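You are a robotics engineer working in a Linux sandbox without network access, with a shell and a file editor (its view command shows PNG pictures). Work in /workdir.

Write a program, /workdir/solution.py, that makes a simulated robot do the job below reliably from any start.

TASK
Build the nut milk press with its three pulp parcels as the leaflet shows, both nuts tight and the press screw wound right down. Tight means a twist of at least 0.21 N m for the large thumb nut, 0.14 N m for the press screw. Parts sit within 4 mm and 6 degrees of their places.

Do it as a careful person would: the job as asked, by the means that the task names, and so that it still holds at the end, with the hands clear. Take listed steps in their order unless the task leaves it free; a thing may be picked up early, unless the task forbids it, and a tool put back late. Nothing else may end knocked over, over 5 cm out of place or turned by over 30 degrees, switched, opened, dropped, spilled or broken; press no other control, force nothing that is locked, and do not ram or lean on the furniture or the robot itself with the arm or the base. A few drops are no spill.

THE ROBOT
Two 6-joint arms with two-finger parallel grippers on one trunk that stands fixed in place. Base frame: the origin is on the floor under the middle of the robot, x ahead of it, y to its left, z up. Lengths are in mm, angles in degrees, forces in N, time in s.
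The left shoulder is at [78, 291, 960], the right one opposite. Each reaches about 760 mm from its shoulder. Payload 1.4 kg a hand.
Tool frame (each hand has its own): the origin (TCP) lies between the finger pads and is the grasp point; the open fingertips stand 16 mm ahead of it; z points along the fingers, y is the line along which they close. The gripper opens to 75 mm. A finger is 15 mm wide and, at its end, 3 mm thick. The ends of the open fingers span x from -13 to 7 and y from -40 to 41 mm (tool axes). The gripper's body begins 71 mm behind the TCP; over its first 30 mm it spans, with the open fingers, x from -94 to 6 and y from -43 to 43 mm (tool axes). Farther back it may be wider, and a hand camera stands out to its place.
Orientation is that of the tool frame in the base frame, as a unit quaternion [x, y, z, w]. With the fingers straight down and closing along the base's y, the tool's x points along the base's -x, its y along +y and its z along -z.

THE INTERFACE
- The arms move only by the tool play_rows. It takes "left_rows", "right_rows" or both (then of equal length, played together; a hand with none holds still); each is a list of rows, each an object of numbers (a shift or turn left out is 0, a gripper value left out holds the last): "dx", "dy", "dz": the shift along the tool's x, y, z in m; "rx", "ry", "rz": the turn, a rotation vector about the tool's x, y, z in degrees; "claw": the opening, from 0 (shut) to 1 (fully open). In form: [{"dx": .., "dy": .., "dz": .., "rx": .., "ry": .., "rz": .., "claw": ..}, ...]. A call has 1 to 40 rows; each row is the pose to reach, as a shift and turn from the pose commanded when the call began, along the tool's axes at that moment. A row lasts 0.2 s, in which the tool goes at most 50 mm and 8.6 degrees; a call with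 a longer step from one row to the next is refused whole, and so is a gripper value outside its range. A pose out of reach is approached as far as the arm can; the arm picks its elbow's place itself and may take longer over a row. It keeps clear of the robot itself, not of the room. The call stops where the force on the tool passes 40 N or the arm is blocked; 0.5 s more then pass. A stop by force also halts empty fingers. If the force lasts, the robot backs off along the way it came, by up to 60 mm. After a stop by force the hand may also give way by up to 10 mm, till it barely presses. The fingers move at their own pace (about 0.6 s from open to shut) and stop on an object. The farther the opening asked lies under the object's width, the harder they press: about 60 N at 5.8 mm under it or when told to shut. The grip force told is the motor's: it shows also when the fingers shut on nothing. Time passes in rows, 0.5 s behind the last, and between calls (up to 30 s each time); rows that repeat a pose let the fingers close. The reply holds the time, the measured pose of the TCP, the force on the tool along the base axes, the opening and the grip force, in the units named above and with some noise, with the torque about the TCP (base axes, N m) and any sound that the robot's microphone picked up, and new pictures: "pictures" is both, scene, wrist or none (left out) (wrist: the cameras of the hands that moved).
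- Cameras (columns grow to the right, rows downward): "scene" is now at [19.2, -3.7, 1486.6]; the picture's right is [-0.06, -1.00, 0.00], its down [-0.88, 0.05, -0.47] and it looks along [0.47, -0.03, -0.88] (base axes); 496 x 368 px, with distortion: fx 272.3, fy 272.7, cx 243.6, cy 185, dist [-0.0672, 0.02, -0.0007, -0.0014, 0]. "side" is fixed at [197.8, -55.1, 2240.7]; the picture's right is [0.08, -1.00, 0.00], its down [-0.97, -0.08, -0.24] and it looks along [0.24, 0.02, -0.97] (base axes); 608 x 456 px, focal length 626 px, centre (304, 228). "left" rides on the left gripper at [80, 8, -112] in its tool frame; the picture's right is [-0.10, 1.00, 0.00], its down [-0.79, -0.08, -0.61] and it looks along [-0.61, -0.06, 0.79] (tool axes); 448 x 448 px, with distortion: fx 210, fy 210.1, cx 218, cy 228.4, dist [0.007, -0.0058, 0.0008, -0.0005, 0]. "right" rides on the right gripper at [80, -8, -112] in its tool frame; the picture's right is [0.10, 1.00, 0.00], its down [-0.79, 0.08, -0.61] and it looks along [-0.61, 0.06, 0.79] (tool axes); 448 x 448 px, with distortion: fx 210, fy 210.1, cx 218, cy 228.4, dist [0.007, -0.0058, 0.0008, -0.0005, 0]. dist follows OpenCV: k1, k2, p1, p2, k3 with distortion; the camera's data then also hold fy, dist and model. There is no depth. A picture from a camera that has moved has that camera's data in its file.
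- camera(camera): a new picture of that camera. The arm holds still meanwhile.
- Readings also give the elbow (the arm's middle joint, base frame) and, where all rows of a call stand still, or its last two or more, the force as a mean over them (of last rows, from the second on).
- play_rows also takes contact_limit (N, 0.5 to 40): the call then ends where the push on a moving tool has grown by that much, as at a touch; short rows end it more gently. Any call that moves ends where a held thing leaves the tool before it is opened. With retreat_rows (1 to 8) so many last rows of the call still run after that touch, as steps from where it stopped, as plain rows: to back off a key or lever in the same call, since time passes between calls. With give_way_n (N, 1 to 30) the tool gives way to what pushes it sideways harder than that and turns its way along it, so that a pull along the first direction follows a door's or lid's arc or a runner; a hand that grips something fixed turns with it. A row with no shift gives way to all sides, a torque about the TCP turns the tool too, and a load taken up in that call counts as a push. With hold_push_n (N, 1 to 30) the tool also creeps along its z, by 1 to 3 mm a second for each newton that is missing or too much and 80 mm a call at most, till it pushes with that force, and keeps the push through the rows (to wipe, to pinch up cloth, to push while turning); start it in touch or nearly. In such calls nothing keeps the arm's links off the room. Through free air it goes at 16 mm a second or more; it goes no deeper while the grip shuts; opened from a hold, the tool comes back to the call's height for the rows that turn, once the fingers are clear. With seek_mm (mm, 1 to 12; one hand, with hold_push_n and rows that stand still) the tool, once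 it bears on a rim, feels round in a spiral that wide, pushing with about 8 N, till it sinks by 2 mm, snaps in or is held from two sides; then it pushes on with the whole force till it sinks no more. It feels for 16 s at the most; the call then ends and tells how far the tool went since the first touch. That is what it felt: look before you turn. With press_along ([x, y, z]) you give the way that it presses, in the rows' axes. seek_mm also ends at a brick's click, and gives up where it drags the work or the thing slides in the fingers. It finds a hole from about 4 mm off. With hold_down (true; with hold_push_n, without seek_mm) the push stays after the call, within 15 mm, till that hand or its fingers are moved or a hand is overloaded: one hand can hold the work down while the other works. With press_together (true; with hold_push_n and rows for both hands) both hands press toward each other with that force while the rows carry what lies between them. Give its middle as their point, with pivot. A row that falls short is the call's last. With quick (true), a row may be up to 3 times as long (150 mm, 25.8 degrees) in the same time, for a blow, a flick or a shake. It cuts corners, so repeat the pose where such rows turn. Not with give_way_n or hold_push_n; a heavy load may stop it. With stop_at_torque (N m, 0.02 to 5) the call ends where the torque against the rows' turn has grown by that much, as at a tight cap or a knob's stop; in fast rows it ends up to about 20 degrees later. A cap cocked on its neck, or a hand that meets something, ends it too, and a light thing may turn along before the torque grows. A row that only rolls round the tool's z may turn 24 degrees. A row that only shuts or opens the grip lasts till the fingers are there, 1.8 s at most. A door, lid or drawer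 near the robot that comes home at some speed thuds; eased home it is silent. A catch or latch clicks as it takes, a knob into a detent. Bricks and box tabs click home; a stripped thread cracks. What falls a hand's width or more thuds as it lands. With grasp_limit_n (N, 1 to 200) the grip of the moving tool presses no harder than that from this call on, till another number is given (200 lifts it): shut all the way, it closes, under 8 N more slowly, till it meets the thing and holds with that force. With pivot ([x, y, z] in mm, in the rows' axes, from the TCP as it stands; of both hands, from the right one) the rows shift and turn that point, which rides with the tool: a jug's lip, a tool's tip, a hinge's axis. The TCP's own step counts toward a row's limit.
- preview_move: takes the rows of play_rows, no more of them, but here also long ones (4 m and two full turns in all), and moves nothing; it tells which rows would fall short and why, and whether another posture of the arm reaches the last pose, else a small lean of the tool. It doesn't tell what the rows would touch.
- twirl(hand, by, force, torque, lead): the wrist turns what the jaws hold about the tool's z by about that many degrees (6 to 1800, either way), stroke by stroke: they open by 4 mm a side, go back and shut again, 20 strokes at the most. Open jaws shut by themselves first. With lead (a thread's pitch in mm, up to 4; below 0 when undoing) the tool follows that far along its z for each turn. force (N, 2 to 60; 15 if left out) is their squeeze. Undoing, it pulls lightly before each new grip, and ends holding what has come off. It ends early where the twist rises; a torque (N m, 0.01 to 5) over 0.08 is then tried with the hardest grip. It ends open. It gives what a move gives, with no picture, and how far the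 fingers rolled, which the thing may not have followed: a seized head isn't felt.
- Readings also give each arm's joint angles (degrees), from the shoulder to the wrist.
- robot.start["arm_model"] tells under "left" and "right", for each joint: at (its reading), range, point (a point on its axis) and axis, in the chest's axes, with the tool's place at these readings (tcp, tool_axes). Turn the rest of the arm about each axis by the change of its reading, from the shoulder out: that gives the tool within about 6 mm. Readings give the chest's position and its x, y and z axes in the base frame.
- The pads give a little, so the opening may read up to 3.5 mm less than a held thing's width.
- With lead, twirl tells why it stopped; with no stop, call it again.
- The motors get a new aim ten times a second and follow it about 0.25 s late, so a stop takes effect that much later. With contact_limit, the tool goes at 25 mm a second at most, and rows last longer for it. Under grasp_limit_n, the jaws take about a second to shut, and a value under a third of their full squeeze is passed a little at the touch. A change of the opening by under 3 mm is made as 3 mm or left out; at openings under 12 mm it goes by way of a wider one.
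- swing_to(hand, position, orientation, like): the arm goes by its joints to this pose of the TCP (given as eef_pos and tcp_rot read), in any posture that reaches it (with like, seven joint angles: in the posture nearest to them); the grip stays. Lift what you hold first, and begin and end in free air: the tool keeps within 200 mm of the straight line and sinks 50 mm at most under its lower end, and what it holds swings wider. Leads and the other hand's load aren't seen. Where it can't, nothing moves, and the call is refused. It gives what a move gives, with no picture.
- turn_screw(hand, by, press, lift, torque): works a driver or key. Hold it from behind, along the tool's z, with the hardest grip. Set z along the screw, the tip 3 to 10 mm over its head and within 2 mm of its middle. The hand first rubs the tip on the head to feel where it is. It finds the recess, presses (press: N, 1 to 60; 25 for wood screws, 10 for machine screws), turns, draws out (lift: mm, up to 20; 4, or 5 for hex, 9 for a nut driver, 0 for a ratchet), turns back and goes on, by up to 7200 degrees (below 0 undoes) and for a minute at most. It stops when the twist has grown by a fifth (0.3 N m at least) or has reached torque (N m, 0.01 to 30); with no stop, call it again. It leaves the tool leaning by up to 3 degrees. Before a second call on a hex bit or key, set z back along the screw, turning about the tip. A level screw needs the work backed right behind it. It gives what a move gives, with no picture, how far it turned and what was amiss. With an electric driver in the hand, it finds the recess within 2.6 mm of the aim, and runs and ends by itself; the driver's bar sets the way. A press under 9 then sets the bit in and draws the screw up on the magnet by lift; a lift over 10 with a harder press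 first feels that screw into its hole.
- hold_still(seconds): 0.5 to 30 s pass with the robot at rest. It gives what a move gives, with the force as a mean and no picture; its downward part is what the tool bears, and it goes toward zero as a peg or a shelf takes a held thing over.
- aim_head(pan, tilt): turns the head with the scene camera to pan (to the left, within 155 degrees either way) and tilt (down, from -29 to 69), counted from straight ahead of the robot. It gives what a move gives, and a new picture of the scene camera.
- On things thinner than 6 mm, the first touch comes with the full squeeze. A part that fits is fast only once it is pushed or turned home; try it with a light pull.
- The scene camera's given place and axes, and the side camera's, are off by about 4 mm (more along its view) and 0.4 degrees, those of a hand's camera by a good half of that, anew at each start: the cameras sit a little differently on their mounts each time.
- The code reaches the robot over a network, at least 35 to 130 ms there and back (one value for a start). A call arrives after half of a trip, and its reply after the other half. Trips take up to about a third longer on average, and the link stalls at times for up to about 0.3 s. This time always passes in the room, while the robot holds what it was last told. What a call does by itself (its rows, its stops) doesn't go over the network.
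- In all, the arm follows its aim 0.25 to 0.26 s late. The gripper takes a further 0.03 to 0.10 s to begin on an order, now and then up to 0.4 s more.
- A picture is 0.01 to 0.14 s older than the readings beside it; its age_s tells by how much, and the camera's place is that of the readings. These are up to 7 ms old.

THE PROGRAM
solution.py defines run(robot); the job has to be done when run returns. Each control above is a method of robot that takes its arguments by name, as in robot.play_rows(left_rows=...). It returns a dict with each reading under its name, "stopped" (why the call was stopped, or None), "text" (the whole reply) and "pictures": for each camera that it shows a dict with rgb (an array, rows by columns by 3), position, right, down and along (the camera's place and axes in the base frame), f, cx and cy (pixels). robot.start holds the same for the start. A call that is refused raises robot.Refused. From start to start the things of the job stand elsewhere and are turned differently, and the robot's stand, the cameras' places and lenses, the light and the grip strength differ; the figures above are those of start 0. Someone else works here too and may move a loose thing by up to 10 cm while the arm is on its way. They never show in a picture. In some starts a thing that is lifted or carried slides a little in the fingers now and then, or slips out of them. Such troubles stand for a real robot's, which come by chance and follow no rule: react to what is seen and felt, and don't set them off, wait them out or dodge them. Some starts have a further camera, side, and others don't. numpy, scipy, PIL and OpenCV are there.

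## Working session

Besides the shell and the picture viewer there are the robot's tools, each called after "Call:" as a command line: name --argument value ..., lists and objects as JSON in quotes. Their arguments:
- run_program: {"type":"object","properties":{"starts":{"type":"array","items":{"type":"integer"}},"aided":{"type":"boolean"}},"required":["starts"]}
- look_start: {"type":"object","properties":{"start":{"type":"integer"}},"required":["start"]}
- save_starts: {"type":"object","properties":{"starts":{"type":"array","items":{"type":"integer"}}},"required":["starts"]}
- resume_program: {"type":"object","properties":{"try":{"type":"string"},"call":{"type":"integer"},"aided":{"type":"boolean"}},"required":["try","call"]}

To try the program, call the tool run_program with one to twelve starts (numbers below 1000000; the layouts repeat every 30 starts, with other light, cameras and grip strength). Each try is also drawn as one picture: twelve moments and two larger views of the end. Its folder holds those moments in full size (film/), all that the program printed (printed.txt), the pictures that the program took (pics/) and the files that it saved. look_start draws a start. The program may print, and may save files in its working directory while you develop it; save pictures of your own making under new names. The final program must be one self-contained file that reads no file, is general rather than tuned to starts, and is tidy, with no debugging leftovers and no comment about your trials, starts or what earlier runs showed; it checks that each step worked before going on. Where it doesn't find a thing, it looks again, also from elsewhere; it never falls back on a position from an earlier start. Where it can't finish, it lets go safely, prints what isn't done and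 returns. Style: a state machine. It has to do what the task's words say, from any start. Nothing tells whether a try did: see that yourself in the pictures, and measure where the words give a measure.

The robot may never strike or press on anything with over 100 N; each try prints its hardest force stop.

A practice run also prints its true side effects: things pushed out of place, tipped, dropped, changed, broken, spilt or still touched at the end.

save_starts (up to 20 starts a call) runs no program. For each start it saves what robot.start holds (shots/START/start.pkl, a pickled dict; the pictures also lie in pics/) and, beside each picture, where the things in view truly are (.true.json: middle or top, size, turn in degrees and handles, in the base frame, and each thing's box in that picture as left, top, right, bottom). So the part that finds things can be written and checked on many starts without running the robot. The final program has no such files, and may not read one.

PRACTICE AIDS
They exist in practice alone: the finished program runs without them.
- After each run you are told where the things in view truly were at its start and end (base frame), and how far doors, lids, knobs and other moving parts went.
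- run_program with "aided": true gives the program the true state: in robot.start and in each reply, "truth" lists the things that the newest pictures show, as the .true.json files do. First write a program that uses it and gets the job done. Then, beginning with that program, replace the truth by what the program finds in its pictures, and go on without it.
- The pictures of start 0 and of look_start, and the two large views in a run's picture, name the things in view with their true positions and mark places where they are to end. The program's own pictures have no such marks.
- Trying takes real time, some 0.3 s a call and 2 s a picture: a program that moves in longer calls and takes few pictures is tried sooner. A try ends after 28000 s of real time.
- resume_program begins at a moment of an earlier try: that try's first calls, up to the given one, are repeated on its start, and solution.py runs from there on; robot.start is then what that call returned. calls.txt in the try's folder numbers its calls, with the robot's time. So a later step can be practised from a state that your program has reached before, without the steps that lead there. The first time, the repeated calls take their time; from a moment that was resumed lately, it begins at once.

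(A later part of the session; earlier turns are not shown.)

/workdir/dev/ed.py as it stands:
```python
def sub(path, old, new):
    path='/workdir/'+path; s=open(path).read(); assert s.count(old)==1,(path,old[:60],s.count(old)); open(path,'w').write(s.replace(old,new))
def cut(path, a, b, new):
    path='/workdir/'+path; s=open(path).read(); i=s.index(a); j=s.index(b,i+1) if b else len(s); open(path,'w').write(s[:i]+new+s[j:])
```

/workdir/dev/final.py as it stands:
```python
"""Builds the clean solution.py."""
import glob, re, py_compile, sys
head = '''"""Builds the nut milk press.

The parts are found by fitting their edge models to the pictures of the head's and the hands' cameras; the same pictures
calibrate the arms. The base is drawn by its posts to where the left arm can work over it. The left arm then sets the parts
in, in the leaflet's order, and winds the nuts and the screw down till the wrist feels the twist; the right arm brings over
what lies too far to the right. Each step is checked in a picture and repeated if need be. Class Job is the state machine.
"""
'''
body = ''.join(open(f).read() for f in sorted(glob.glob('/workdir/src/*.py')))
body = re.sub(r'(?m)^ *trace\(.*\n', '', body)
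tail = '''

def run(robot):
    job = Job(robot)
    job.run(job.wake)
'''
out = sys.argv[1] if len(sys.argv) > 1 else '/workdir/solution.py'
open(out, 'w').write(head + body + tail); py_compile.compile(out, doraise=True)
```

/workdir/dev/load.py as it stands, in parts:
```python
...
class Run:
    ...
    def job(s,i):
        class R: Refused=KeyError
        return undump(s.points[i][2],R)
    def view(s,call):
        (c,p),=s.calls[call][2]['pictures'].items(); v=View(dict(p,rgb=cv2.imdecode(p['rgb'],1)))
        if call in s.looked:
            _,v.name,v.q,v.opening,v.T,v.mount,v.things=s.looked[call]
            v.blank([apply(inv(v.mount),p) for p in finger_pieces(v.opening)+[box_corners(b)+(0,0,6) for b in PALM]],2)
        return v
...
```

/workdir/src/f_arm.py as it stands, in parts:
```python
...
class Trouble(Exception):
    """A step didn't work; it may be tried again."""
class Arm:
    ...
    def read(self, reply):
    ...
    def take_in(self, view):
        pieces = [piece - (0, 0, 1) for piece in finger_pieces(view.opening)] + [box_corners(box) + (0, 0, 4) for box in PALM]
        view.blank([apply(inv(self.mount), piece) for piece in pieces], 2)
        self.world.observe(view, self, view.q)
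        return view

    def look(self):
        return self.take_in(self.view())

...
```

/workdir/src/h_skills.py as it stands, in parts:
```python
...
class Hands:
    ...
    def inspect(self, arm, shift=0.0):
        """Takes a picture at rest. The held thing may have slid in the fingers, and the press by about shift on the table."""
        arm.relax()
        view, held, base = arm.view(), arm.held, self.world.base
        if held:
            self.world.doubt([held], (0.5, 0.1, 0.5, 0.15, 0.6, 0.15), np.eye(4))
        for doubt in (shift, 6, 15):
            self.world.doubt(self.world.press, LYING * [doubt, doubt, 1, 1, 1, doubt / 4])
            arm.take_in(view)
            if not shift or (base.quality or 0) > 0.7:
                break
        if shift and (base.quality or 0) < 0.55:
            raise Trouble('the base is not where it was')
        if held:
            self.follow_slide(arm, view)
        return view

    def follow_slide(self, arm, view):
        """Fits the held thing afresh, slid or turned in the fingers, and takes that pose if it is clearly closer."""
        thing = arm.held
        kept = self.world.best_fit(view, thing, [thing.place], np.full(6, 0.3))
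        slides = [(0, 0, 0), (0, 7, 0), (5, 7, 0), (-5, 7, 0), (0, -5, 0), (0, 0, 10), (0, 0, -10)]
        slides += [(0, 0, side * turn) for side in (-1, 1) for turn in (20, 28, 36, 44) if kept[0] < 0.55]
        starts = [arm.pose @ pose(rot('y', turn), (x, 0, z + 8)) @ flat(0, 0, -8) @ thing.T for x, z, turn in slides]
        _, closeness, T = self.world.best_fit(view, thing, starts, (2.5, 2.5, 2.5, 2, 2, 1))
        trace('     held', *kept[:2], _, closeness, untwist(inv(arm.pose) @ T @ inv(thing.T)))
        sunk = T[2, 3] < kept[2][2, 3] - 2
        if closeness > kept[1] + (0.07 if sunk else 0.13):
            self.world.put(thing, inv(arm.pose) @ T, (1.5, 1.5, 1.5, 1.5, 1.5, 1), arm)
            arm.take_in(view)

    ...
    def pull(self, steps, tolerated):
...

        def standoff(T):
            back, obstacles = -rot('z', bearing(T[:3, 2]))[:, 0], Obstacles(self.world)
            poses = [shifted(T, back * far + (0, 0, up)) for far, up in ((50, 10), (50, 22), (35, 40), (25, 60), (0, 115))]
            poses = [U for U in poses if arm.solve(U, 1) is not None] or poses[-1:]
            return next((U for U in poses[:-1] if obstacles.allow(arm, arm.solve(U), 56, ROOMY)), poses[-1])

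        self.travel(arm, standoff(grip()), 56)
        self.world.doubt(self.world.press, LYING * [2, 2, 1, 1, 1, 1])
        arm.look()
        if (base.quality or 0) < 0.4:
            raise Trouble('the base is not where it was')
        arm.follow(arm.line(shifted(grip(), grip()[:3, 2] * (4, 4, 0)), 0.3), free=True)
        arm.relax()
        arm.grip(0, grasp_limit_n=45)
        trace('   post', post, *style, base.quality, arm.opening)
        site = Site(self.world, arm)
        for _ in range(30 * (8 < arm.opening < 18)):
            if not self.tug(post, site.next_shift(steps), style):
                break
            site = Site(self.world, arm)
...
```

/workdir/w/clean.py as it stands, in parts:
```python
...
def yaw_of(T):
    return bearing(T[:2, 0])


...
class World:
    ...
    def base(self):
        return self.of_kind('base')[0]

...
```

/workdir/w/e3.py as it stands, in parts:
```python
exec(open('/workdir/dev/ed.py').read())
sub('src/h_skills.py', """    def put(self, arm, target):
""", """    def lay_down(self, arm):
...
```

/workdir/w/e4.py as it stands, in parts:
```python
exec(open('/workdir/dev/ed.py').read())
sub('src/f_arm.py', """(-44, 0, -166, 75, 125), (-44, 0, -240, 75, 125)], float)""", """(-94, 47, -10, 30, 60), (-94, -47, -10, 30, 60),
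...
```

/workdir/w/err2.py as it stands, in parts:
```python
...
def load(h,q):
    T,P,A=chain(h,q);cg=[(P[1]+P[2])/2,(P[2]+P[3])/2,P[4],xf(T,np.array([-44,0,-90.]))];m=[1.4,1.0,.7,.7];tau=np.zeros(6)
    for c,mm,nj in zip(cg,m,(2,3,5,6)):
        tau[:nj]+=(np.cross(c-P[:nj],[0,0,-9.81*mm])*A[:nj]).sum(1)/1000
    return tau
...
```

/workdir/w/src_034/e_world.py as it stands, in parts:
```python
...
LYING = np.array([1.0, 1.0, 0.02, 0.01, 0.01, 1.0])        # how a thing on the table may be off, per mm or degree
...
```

View /workdir/w/a.png

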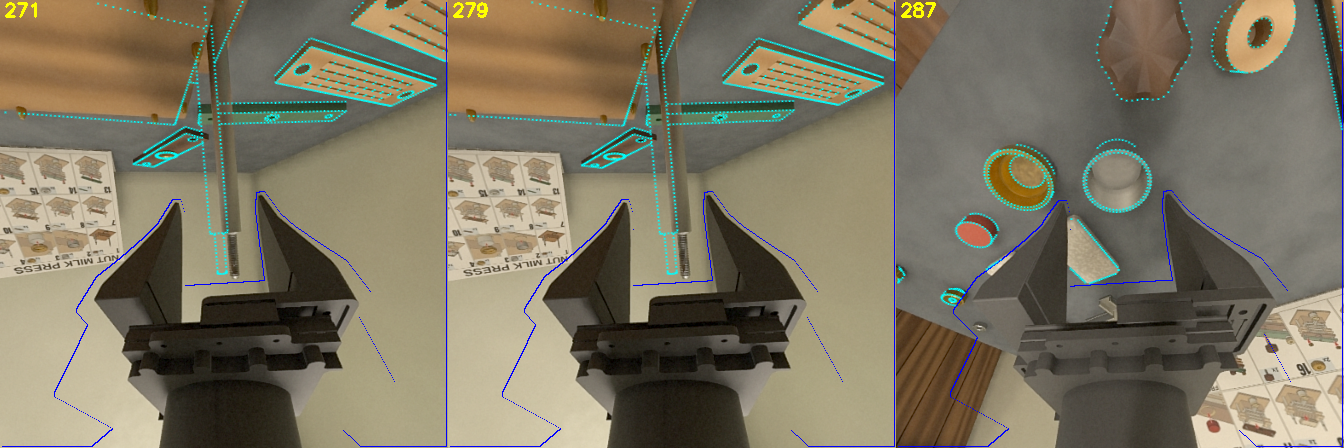

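```bash
cd /workdir; export OMP_NUM_THREADS=1 OPENBLAS_NUM_THREADS=1; cat > w/e5.py <<'EOF'
exec(open('/workdir/dev/ed.py').read())
cut('src/h_skills.py', "        view, held, base = arm.view(), arm.held, self.world.base\n", "        if held:\n            self.follow_slide", """        view, held = arm.view(), arm.held
        if held:
            self.world.doubt([held], (0.5, 0.1, 0.5, 0.15, 0.6, 0.15), np.eye(4))
        self.follow_base(arm, view, shift, 0.7 * bool(shift), 0.55 * bool(shift))
""")
sub('src/h_skills.py', """    def follow_slide(self, arm, view):
""", """    def follow_base(self, arm, view, shift, good, least):
        \"\"\"Takes in the view, allowing for ever larger shifts of the press till the base's fit is good.\"\"\"
        for doubt in (shift, 6, 15):
            self.world.doubt(self.world.press, LYING * [doubt, doubt, 1, 1, 1, doubt / 4])
            arm.take_in(view)
            quality = self.world.base.quality or 0
            if quality >= good:
                break
        if quality < least:
            raise Trouble('the base is not where it was')

    def follow_slide(self, arm, view):
""")
sub('src/h_skills.py', """        self.world.doubt(self.world.press, LYING * [2, 2, 1, 1, 1, 1])
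        arm.look()
        if (base.quality or 0) < 0.4:
            raise Trouble('the base is not where it was')
""", """        self.follow_base(arm, arm.view(), 3, 0.5, 0.4)
""")
EOF
python w/e5.py; sed -n '/def inspect/,/def follow_base/p' src/h_skills.py; cat > w/q.py <<'EOF'
exec(open('/workdir/dev/load.py').read())
r=Run('034_start169')
for p,c in ((12,271),(15,279)):
    j=r.job(p); v=r.view(c); j.left.q=v.q; print(j.world.base.T[:2,3])
    j.follow_base(j.left,v,3,0.5,0.0); print(j.world.base.quality,j.world.base.T[:2,3],yaw_of(j.world.base.T))
EOF
python w/q.py; python dev/lint.py | grep -v "undefined trace"; cat dev/sims.sh; (bash dev/sims.sh "$(seq -s' ' 120 134)" "$(seq -s' ' 135 149)" > w/sims.txt 2>&1 &)
```

```text
    def inspect(self, arm, shift=0.0):
        """Takes a picture at rest. The held thing may have slid in the fingers, and the press by about shift on the table."""
        arm.relax()
        view, held = arm.view(), arm.held
        if held:
            self.world.doubt([held], (0.5, 0.1, 0.5, 0.15, 0.6, 0.15), np.eye(4))
        self.follow_base(arm, view, shift, 0.7 * bool(shift), 0.55 * bool(shift))
        if held:
            self.follow_slide(arm, view)
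        return view

    def follow_base(self, arm, view, shift, good, least):
[361.15 352.1 ]
0.7925168695376191 [351.64 354.28] -84.5362239495836
[361.04 352.04]
0.8090028244792259 [351.81 354.13] -84.13474046815791
unknown step tolist 1077
unused: ['Job', 'wake']
cd /workdir; export OMP_NUM_THREADS=1 OPENBLAS_NUM_THREADS=1
(python dev/sim.py $1 > w/sim1.txt 2>&1 & python dev/sim.py $2 > w/sim2.txt 2>&1; wait); grep -h -E "RESULT|TROUBLE|Error" w/sim[12].txt
```

```bash
cd /workdir; python dev/final.py w/clean.py; grep -n "#" w/clean.py | grep -v "^[0-9]*:# ---" | cut -c1-190; awk 'length>150' w/clean.py | wc -l; grep -n -i "start [0-9]\|trial\|debug\|earlier run\|TODO\|truth\|open(" w/clean.py
```

```text
122:JOINT_LOW = np.array([-135.0, -85, 41, -86, -86, -116])       # the elbow is unsteady when it is straighter
124:STIFFNESS = np.radians([80.0, 80, 80, 10, 10, 10])            # N m per degree
125:FRICTION = np.array([0.35, 1.6, 1.0, 1.25, 1.15, 0.8])        # how far each joint trails its aim
127:PLAY = np.array([0.11, 0, 0, 0, 0.05, 0])                     # half the slack between a motor and its link
128:STILL = np.array([0.03, 0.03, 0.03, 0.05, 0.06, 0.12])        # steps too small to bother a joint with
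193:        self.period = period                      # the turn after which it looks the same; 0 if round
194:        self.skin = skin                          # how far its solids may stand out of its true surface
197:        self.walls = np.zeros(0)                  # for points at a wall's foot, the height of that wall
198:        self.curves = np.zeros((0, 4, 3))         # points in rounded parts: middle, axis, two radii that span the arc
374:# Cross-sections of a finger, from its tip back: z, least x, greatest x, thickness.
377:# Least and greatest x, y and z of the rails and of the motor behind them.
571:LOOKS = {                               # large ones first; a width of 0 stands for a round part
732:LYING = np.array([1.0, 1.0, 0.02, 0.01, 0.01, 1.0])        # how a thing on the table may be off, per mm or degree
733:LOOSE = np.array([3.0, 3, 3, 4, 4, 3])                     # how one that lies anyhow may be off
743:        self.lost = False              # it is not where it was last seen
744:        self.fallen = False            # it may have come to lie in any way
745:        self.fitted = False            # it has its place on the press
746:        self.quality = None            # how well its edges matched in the newest picture; None if not in view
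974:    # Errors: the arm's foot, the joints' zeros, their give under load, the tool, and what is left at the present pose.
978:    # Points of the hand, and how far each keeps from the robot's stand and from the column of the arm's first joint.
995:        self.adrift = False            # it was stopped, so the motors' aim is only roughly known
996:        self.shunned = []              # tool poses at which something went wrong
1015:    # -- the true pose
1077:    # -- rows
1206:    # -- looking
1249:        self.cost, self.final = cost, final        # final: good enough for setting it on the press
1327:# Room to keep beside and under the fingers, the hand and the axis of the arm.
1485:SURELY_IN = 4.2                         # a small part that has sunk so far no longer rests on top
1487:SMALL = ('collar',) + THREADED          # these would fall off if let go on top of their stud or hole
1515:        self.drag = 10.0               # the force that it takes to slide the base
1516:        self.errand = None             # the arm that was last sent somewhere, and the pose it was sent to
1901:# Here complex numbers stand for points on the table and for turns.
2163:# The angles from upright, other than none, at which a round part comes to rest.
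2259:        self.clear = clear                         # it is first brought so much farther from the plinth
2260:        self.lean, self.beyond = lean, beyond      # it goes in near edge first, aimed so far beyond its seat,
2261:        self.draw = draw                           # and is drawn so far toward the robot, up against its guide
2262:        self.thread, self.torque = thread, torque  # it is wound down by so much, and tightened till the wrist reads this twist
2284:GUIDED = ('cup', 'sieve', 'pan')        # these may get caught on the rim or pins round their seat
2285:PLAIN = ('parcel', 'block')             # these show too few edges for a lean to be seen
2286:SLACK = {'parcel': 2.5, 'block': 3.8}   # how far from its seat a part may be seen to lie
2
```

```bash
cd /workdir; cat src/e_world.py
```

```text
# ------------------------------------------------------------------ what is known of the scene

LYING = np.array([1.0, 1.0, 0.02, 0.01, 0.01, 1.0])        # how a thing on the table may be off, per mm or degree
LOOSE = np.array([3.0, 3, 3, 4, 4, 3])                     # how one that lies anyhow may be off
LEAST_MERIT = {'collar': 0.3, 'sieve': 0.21}


class Thing:
    """A part. T is its pose in the room, or in the tool's frame while an arm holds it."""

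    def __init__(self, kind, T, slots):
        self.kind, self.T, self.slots = kind, T, slots
        self.arm = None
        self.lost = False              # it is not where it was last seen
        self.fallen = False            # it may have come to lie in any way
        self.fitted = False            # it has its place on the press
        self.quality = None            # how well its edges matched in the newest picture; None if not in view

    @property
    def shape(self):
        return self.arm and SHAPES.get('held ' + self.kind) or SHAPES[self.kind]

    @property
    def place(self):
        return self.arm.pose @ self.T if self.arm else self.T

    @property
    def askew(self):
        """It is loose, but doesn't stand level on the table."""
        off = max(tilt_of(self.T) / max(2, 360 / self.shape.size[0]), (self.T[2, 3] - TABLE) / 3.5)
        return not (self.arm or self.fitted) and off > (2 if self.kind == 'parcel' else 1)


class World:
    """One Kalman filter over the poses of all things and the errors of the arms, fed with edges in pictures."""
    POINTS_PER_THING = 40

    def __init__(self):
        self.things, self.table = [], None
        self.near_edge, self.wall, self.leaflet = None, 720.0, []
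        self.cov = np.zeros((0, 0))

    def allot(self, sigmas):
        n = len(self.cov)
        self.cov = np.pad(self.cov, (0, len(sigmas)))
        slots = slice(n, n + len(sigmas))
        self.forget(slots, sigmas)
        return slots

    def forget(self, slots, sigmas):
        self.cov[slots] = self.cov[:, slots] = 0
        self.cov[slots, slots] = np.diag(np.square(sigmas))

    def add(self, kind, T, doubt):
        thing = Thing(kind, T, self.allot(np.ones(6)))
        self.things.append(thing)
        self.put(thing, T, LYING * doubt)
        return thing

    def put(self, thing, T, sigmas, arm=None):
        thing.T, thing.arm, thing.lost = T, arm, False
        self.forget(thing.slots, np.multiply(sigmas, [1, 1, 1, 1, 1, 1 if thing.shape.period else 1e-3]))

    def doubt(self, things, sigmas, frame=None):
        """Allows for a shift and turn that these things have made together, in this frame or in that of the first."""
        spread = np.zeros((len(self.cov), 6))
        for thing in things:
            link = inv(thing.T) @ (things[0].T if frame is None else frame)
            for k in range(6):
                spread[thing.slots, k] = untwist(link @ twist(np.eye(6)[k] * 0.01) @ inv(link)) * 100 * sigmas[k]
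        self.cov += spread @ spread.T

    def of_kind(self, kind):
        return [thing for thing in self.things if thing.kind == kind]

    @property
    def known(self):
        return [thing for thing in self.things if not thing.lost]

    def missing(self, kind):
        return LOOKS[kind].count - sum(thing.kind == kind for thing in self.known)

    @property
    def base(self):
        return self.of_kind('base')[0]

    @property
    def press(self):
        return [self.base] + [thing for thing in self.things if thing.fitted]

    def leaflet_pieces(self):
        """The corners of the space in which the leaflet stands."""
        return [np.vstack([np.c_[outline, np.full(len(outline), TABLE + z)] for z in (0, 330)]) for outline in self.leaflet]

    def search(self, view, head=False, doubted=()):
        """Looks in a picture for the things that are lost or not yet found, and near their places for the doubted ones."""
        for thing in doubted:
            thing.lost = True
        if not any(map(self.missing, LOOKS)):
            return
        chart = Chart(view, self.table)
        if not chart.usable:
            return
        if self.table is None:
            self.table, self.leaflet = chart.table()
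            top = Chart.GRID[self.table.ravel()]
            self.near_edge, self.wall = top[:, 0].min(), top[:, 1].max() + 4
        for oblong in (True, False):
            found = [fit for kind, look in LOOKS.items() if self.missing(kind) and bool(look.width) == oblong for fit in self.fits(chart, kind)]
            for merit, _, kind, T in sorted(found, key=lambda each: -each[0] * (1 + 0.7 * each[1])):
                lost = [thing for thing in self.of_kind(kind) if thing.lost and (thing not in doubted or gap(thing.T, T)[0] < 130)]
                if merit > LEAST_MERIT.get(kind, 0.25) and (lost or len(self.of_kind(kind)) < LOOKS[kind].count) and self.vacant(kind, T):
                    self.found(kind, T, lost, 9 if head else 5)

    def fits(self, chart, kind):
        """Where a missing part may be: the merit, whether that is near a former place, the kind and the pose."""
        blockers = [(thing.shape, thing.place) for thing in self.known]
        taken = [piece for shape, T in blockers for piece in shape.pieces(T)]
        former = [thing.T for thing in self.of_kind(kind) if thing.lost and not thing.fitted]
        candidates = chart.candidates(kind, self.table, taken, former)
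        if kind == 'cup' and not self.missing('sieve'):
            candidates += chart.cup_rims(self.table, taken)
        yaws = {'base': (0, 90, 180, 270), 'pan': (0, 180), 'screw': (0, 15, 30, 45)}.get(kind, (0,))
        sigmas, near = LYING * [5, 5, 0.5, 1, 1, 3] * (1.8 if kind == 'base' else 1), max(12, LOOKS[kind].length / 4)
        for (score, start), yaw in product(candidates, yaws):
            if score > 0.35:
                quality, _, T = settle([chart.view], SHAPES[kind], start @ flat(0, 0, 0, yaw), sigmas, blockers)
                yield score * quality ** 2, any(gap(T, old)[0] < near for old in former), kind, T

    def trim_table(self):
        """The floor may look like the table: keeps to where the things show that there is table."""
        self.near_edge = max(self.near_edge, min(thing.shape.footprint(thing.T)[:, 0].min() for thing in self.things) - 28)
        self.table &= (Chart.GRID[:, 0] >= self.near_edge).reshape(Chart.CELLS)

    def best_fit(self, view, thing, starts, sigmas):
        """Fits a thing afresh from each of these poses; gives the quality, closeness and pose of the closest fit."""
        blockers = [(other.shape, other.place) for other in self.known if other is not thing]
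        return max((settle([view], thing.shape, T, sigmas, blockers) for T in starts), key=lambda fit: fit[1])

    def found(self, kind, T, lost, slack):
        """Enters a find. One that is within slack of where a lost thing was only confirms that."""
        thing = min(lost, key=lambda thing: gap(thing.T, T)[0]) if lost else self.add(kind, T, 1)
        turn = wrap(yaw_of(T) - yaw_of(thing.T), thing.shape.period) if thing.shape.period else 0
        if not lost or gap(thing.T, T)[0] > slack or abs(turn) > slack * 0.7:
            self.move(thing, flat(*T[:2, 3], TABLE, yaw_of(thing.T) + turn), slack * 0.45)
        thing.lost = thing.fitted = False

    def move(self, thing, T, doubt):
        """Sets a thing anew on the table; the base takes the fitted parts along."""
        group, motion = self.press if thing.kind == 'base' else [thing], T @ inv(thing.T)
        for each in group:
            self.put(each, motion @ each.T, LYING * 0.4)
        self.doubt(group, LYING * [doubt, doubt, 1, 1, 1, doubt / 2 * bool(thing.shape.period)])

    def vacant(self, kind, T):
        """Whether such a part can stand there. The screw's knob may jut out over other things."""
        outline, others = SHAPES[kind].footprint(T), [thing for thing in self.known if not (thing.arm or thing.fitted)]
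        return all(cv2.intersectConvexConvex(outline, thing.shape.footprint(thing.T))[0]
                   < (0.45 if 'screw' in (kind, thing.kind) else 0.15) * cv2.contourArea(outline)
                   for thing in others if {kind, thing.kind} != {'screw', 'holder'})

    def correct(self, change, arm):
        for thing in self.things:
            thing.T = thing.T @ twist(change[thing.slots])
        for each in arm.both:
            each.errors += change[each.slots]

    def edges(self, view, arm, things):
        places = {thing: view.T @ inv(arm.mount) @ thing.T if thing.arm is arm else thing.place for thing in self.known}
        blockers = [(thing.shape, T) for thing, T in places.items()]
        found = {}
        for thing in things:
            edges = Edges(view, thing.shape, places[thing], blockers)
            if len(edges) >= np.clip(thing.shape.size[0] / 6 * min(1, edges.scale), 8, 30) and thing.shape.size[0] * edges.scale > 9:
                found[thing] = edges
        return found

    def observe(self, view, arm, q):
        """Fits all things in a picture that the arm's camera took at the joint angles q."""
        for thing in self.things:
            thing.quality = None
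            if not thing.arm:
                self.cov[thing.slots, thing.slots] += np.diag(np.square(LYING * [0.1, 0.1, 1, 1, 1, 0.04]))
        arm.age_errors(q)
        camera = np.zeros((6, len(self.cov)))
        camera[:, arm.slots] = arm.camera_derivatives(q)
        things = [thing for thing in self.known if thing.arm in (None, arm)]
        total = np.zeros(len(self.cov))

        def step(change):
            self.correct(change, arm)
            total[:] += change
            view.T = arm.true_pose(q) @ arm.mount

        def rows(thing, edges):
            uv, by_camera, by_thing = edges.linearise(inv(arm.mount if thing.arm else view.T) @ thing.T)
            moves = (by_camera * (not thing.arm)) @ camera
            moves[:, thing.slots] = by_thing
            return uv, moves

        step(total * 0)
        seen = self.edges(view, arm, things)
        standing = [(edges, thing.T) for thing, edges in seen.items() if not thing.arm]
        if standing:
            spread = camera @ self.cov @ camera.T
            turn = locate(view, standing, spread + np.diag([1, 1, 1, 0.02, 0.02, 0.02]))
            if turn @ np.linalg.solve(spread, turn) > 25:
                arm.doubt()
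            step(self.cov @ camera.T @ np.linalg.solve(camera @ self.cov @ camera.T, turn))
        for spread in (2.2, None, 2, 1.4, 1.1, 0.9, 0.8, 0.8):
            if spread in (2.2, None, 1.4):
                seen = self.edges(view, arm, things)
            if spread is None:
                for thing, edges in seen.items():
                    uv, moves = rows(thing, edges)
                    own, shift = self.cov[thing.slots, thing.slots], np.zeros(len(total))
                    if thing.arm or not thing.fitted:
                        shift[thing.slots] = best_shift(view, uv, edges.normals, moves[:, thing.slots], own * 0.6)
                        step(shift)
                continue
            info, pull = np.zeros_like(self.cov), np.zeros(len(total))
            for thing, edges in seen.items():
                uv, moves = rows(thing, edges)
                offsets, trust = edges.match(uv, spread)
                thing.quality = trust.mean()
                noise = (0.55 / edges.scale) ** 2 + (0.3 * edges.scale) ** 2 + (0.4 * spread) ** 2
                share = min(1, self.POINTS_PER_THING * np.sqrt(thing.shape.size[0] / 100) / len(edges))
                weights = trust * share * np.clip((thing.quality - 0.45) / 0.17, 0, 1) / noise
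                used = np.r_[arm.slots, thing.slots]
                info[np.ix_(used, used)] += moves[:, used].T @ (moves[:, used] * weights[:, None])
                pull += moves.T @ (weights * offsets)
            after = np.linalg.solve(np.eye(len(total)) + self.cov @ info, self.cov)
            step(after @ (pull + info @ total) - total)
        self.cov = (after + after.T) / 2
```

```bash
cd /workdir; while pgrep -f dev/sim.py >/dev/null; do sleep 5; done; cat w/sims.txt | cut -c1-120
```

```text
RESULT 120 done 17 actions 34 time 28
RESULT 121 done 17 actions 32 time 21
RESULT 122 done 17 actions 26 time 19
RESULT 123 done 17 actions 36 time 31
RESULT 124 done 17 actions 31 time 19
RESULT 125 done 17 actions 33 time 31
RESULT 126 done 17 actions 36 time 30
RESULT 127 done 17 actions 32 time 19
RESULT 128 done 17 actions 36 time 27
RESULT 129 done 17 actions 32 time 37
RESULT 130 done 17 actions 31 time 21
RESULT 131 done 17 actions 31 time 21
RESULT 132 done 17 actions 31 time 28
RESULT 133 done 17 actions 30 time 24
RESULT 134 done 17 actions 32 time 32
RESULT 135 done 17 actions 38 time 36
RESULT 136 done 17 actions 28 time 19
RESULT 137 done 17 actions 29 time 25
RESULT 138 done 17 actions 32 time 25
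RESULT 139 done 17 actions 35 time 23
RESULT 140 done 17 actions 33 time 21
RESULT 141 done 17 actions 35 time 27
RESULT 142 done 17 actions 36 time 29
RESULT 143 done 17 actions 36 time 27
RESULT 144 done 17 actions 34 time 24
RESULT 145 done 17 actions 35 time 35
RESULT 146 done 17 actions 32 time 28
RESULT 147 done 17 actions 35 time 28
RESULT 148 done 17 actions 31 time 22
RESULT 149 done 17 actions 32 time 27
```

```bash
cd /workdir; python dev/final.py; python dev/lint.py solution.py; rm -rf w/src_035; cp -r src w/src_035; cp solution.py w/solution_035.py; tail -22 solution.py
```

```text
unknown step tolist 1084
unused: []
        thing = next(thing for thing in self.world.things if thing.fallen)
        thing.fallen = False
        self.locate(thing, 20 * (self.troubles % 3 - 1), 0.15 if self.troubles < 2 else 0.1)
        if not thing.lost and thing.askew:
            thing.fallen = self.shift(thing, self.later_grasps(thing.kind, self.world.base.T))
        self.errand = None
        return self.recover

    def give_up(self):
        with suppress(Trouble, self.robot.Refused):
            self.clear_hands()
        for arm in self.arms:
            with suppress(Trouble, self.robot.Refused):
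                if arm.held:
                    self.lay_down(arm)
                self.park(arm)
        note('Not done:', ', '.join(step.kind for step in self.steps[self.done:]) or 'taking the hands back')


def run(robot):
    job = Job(robot)
    job.run(job.wake)
```

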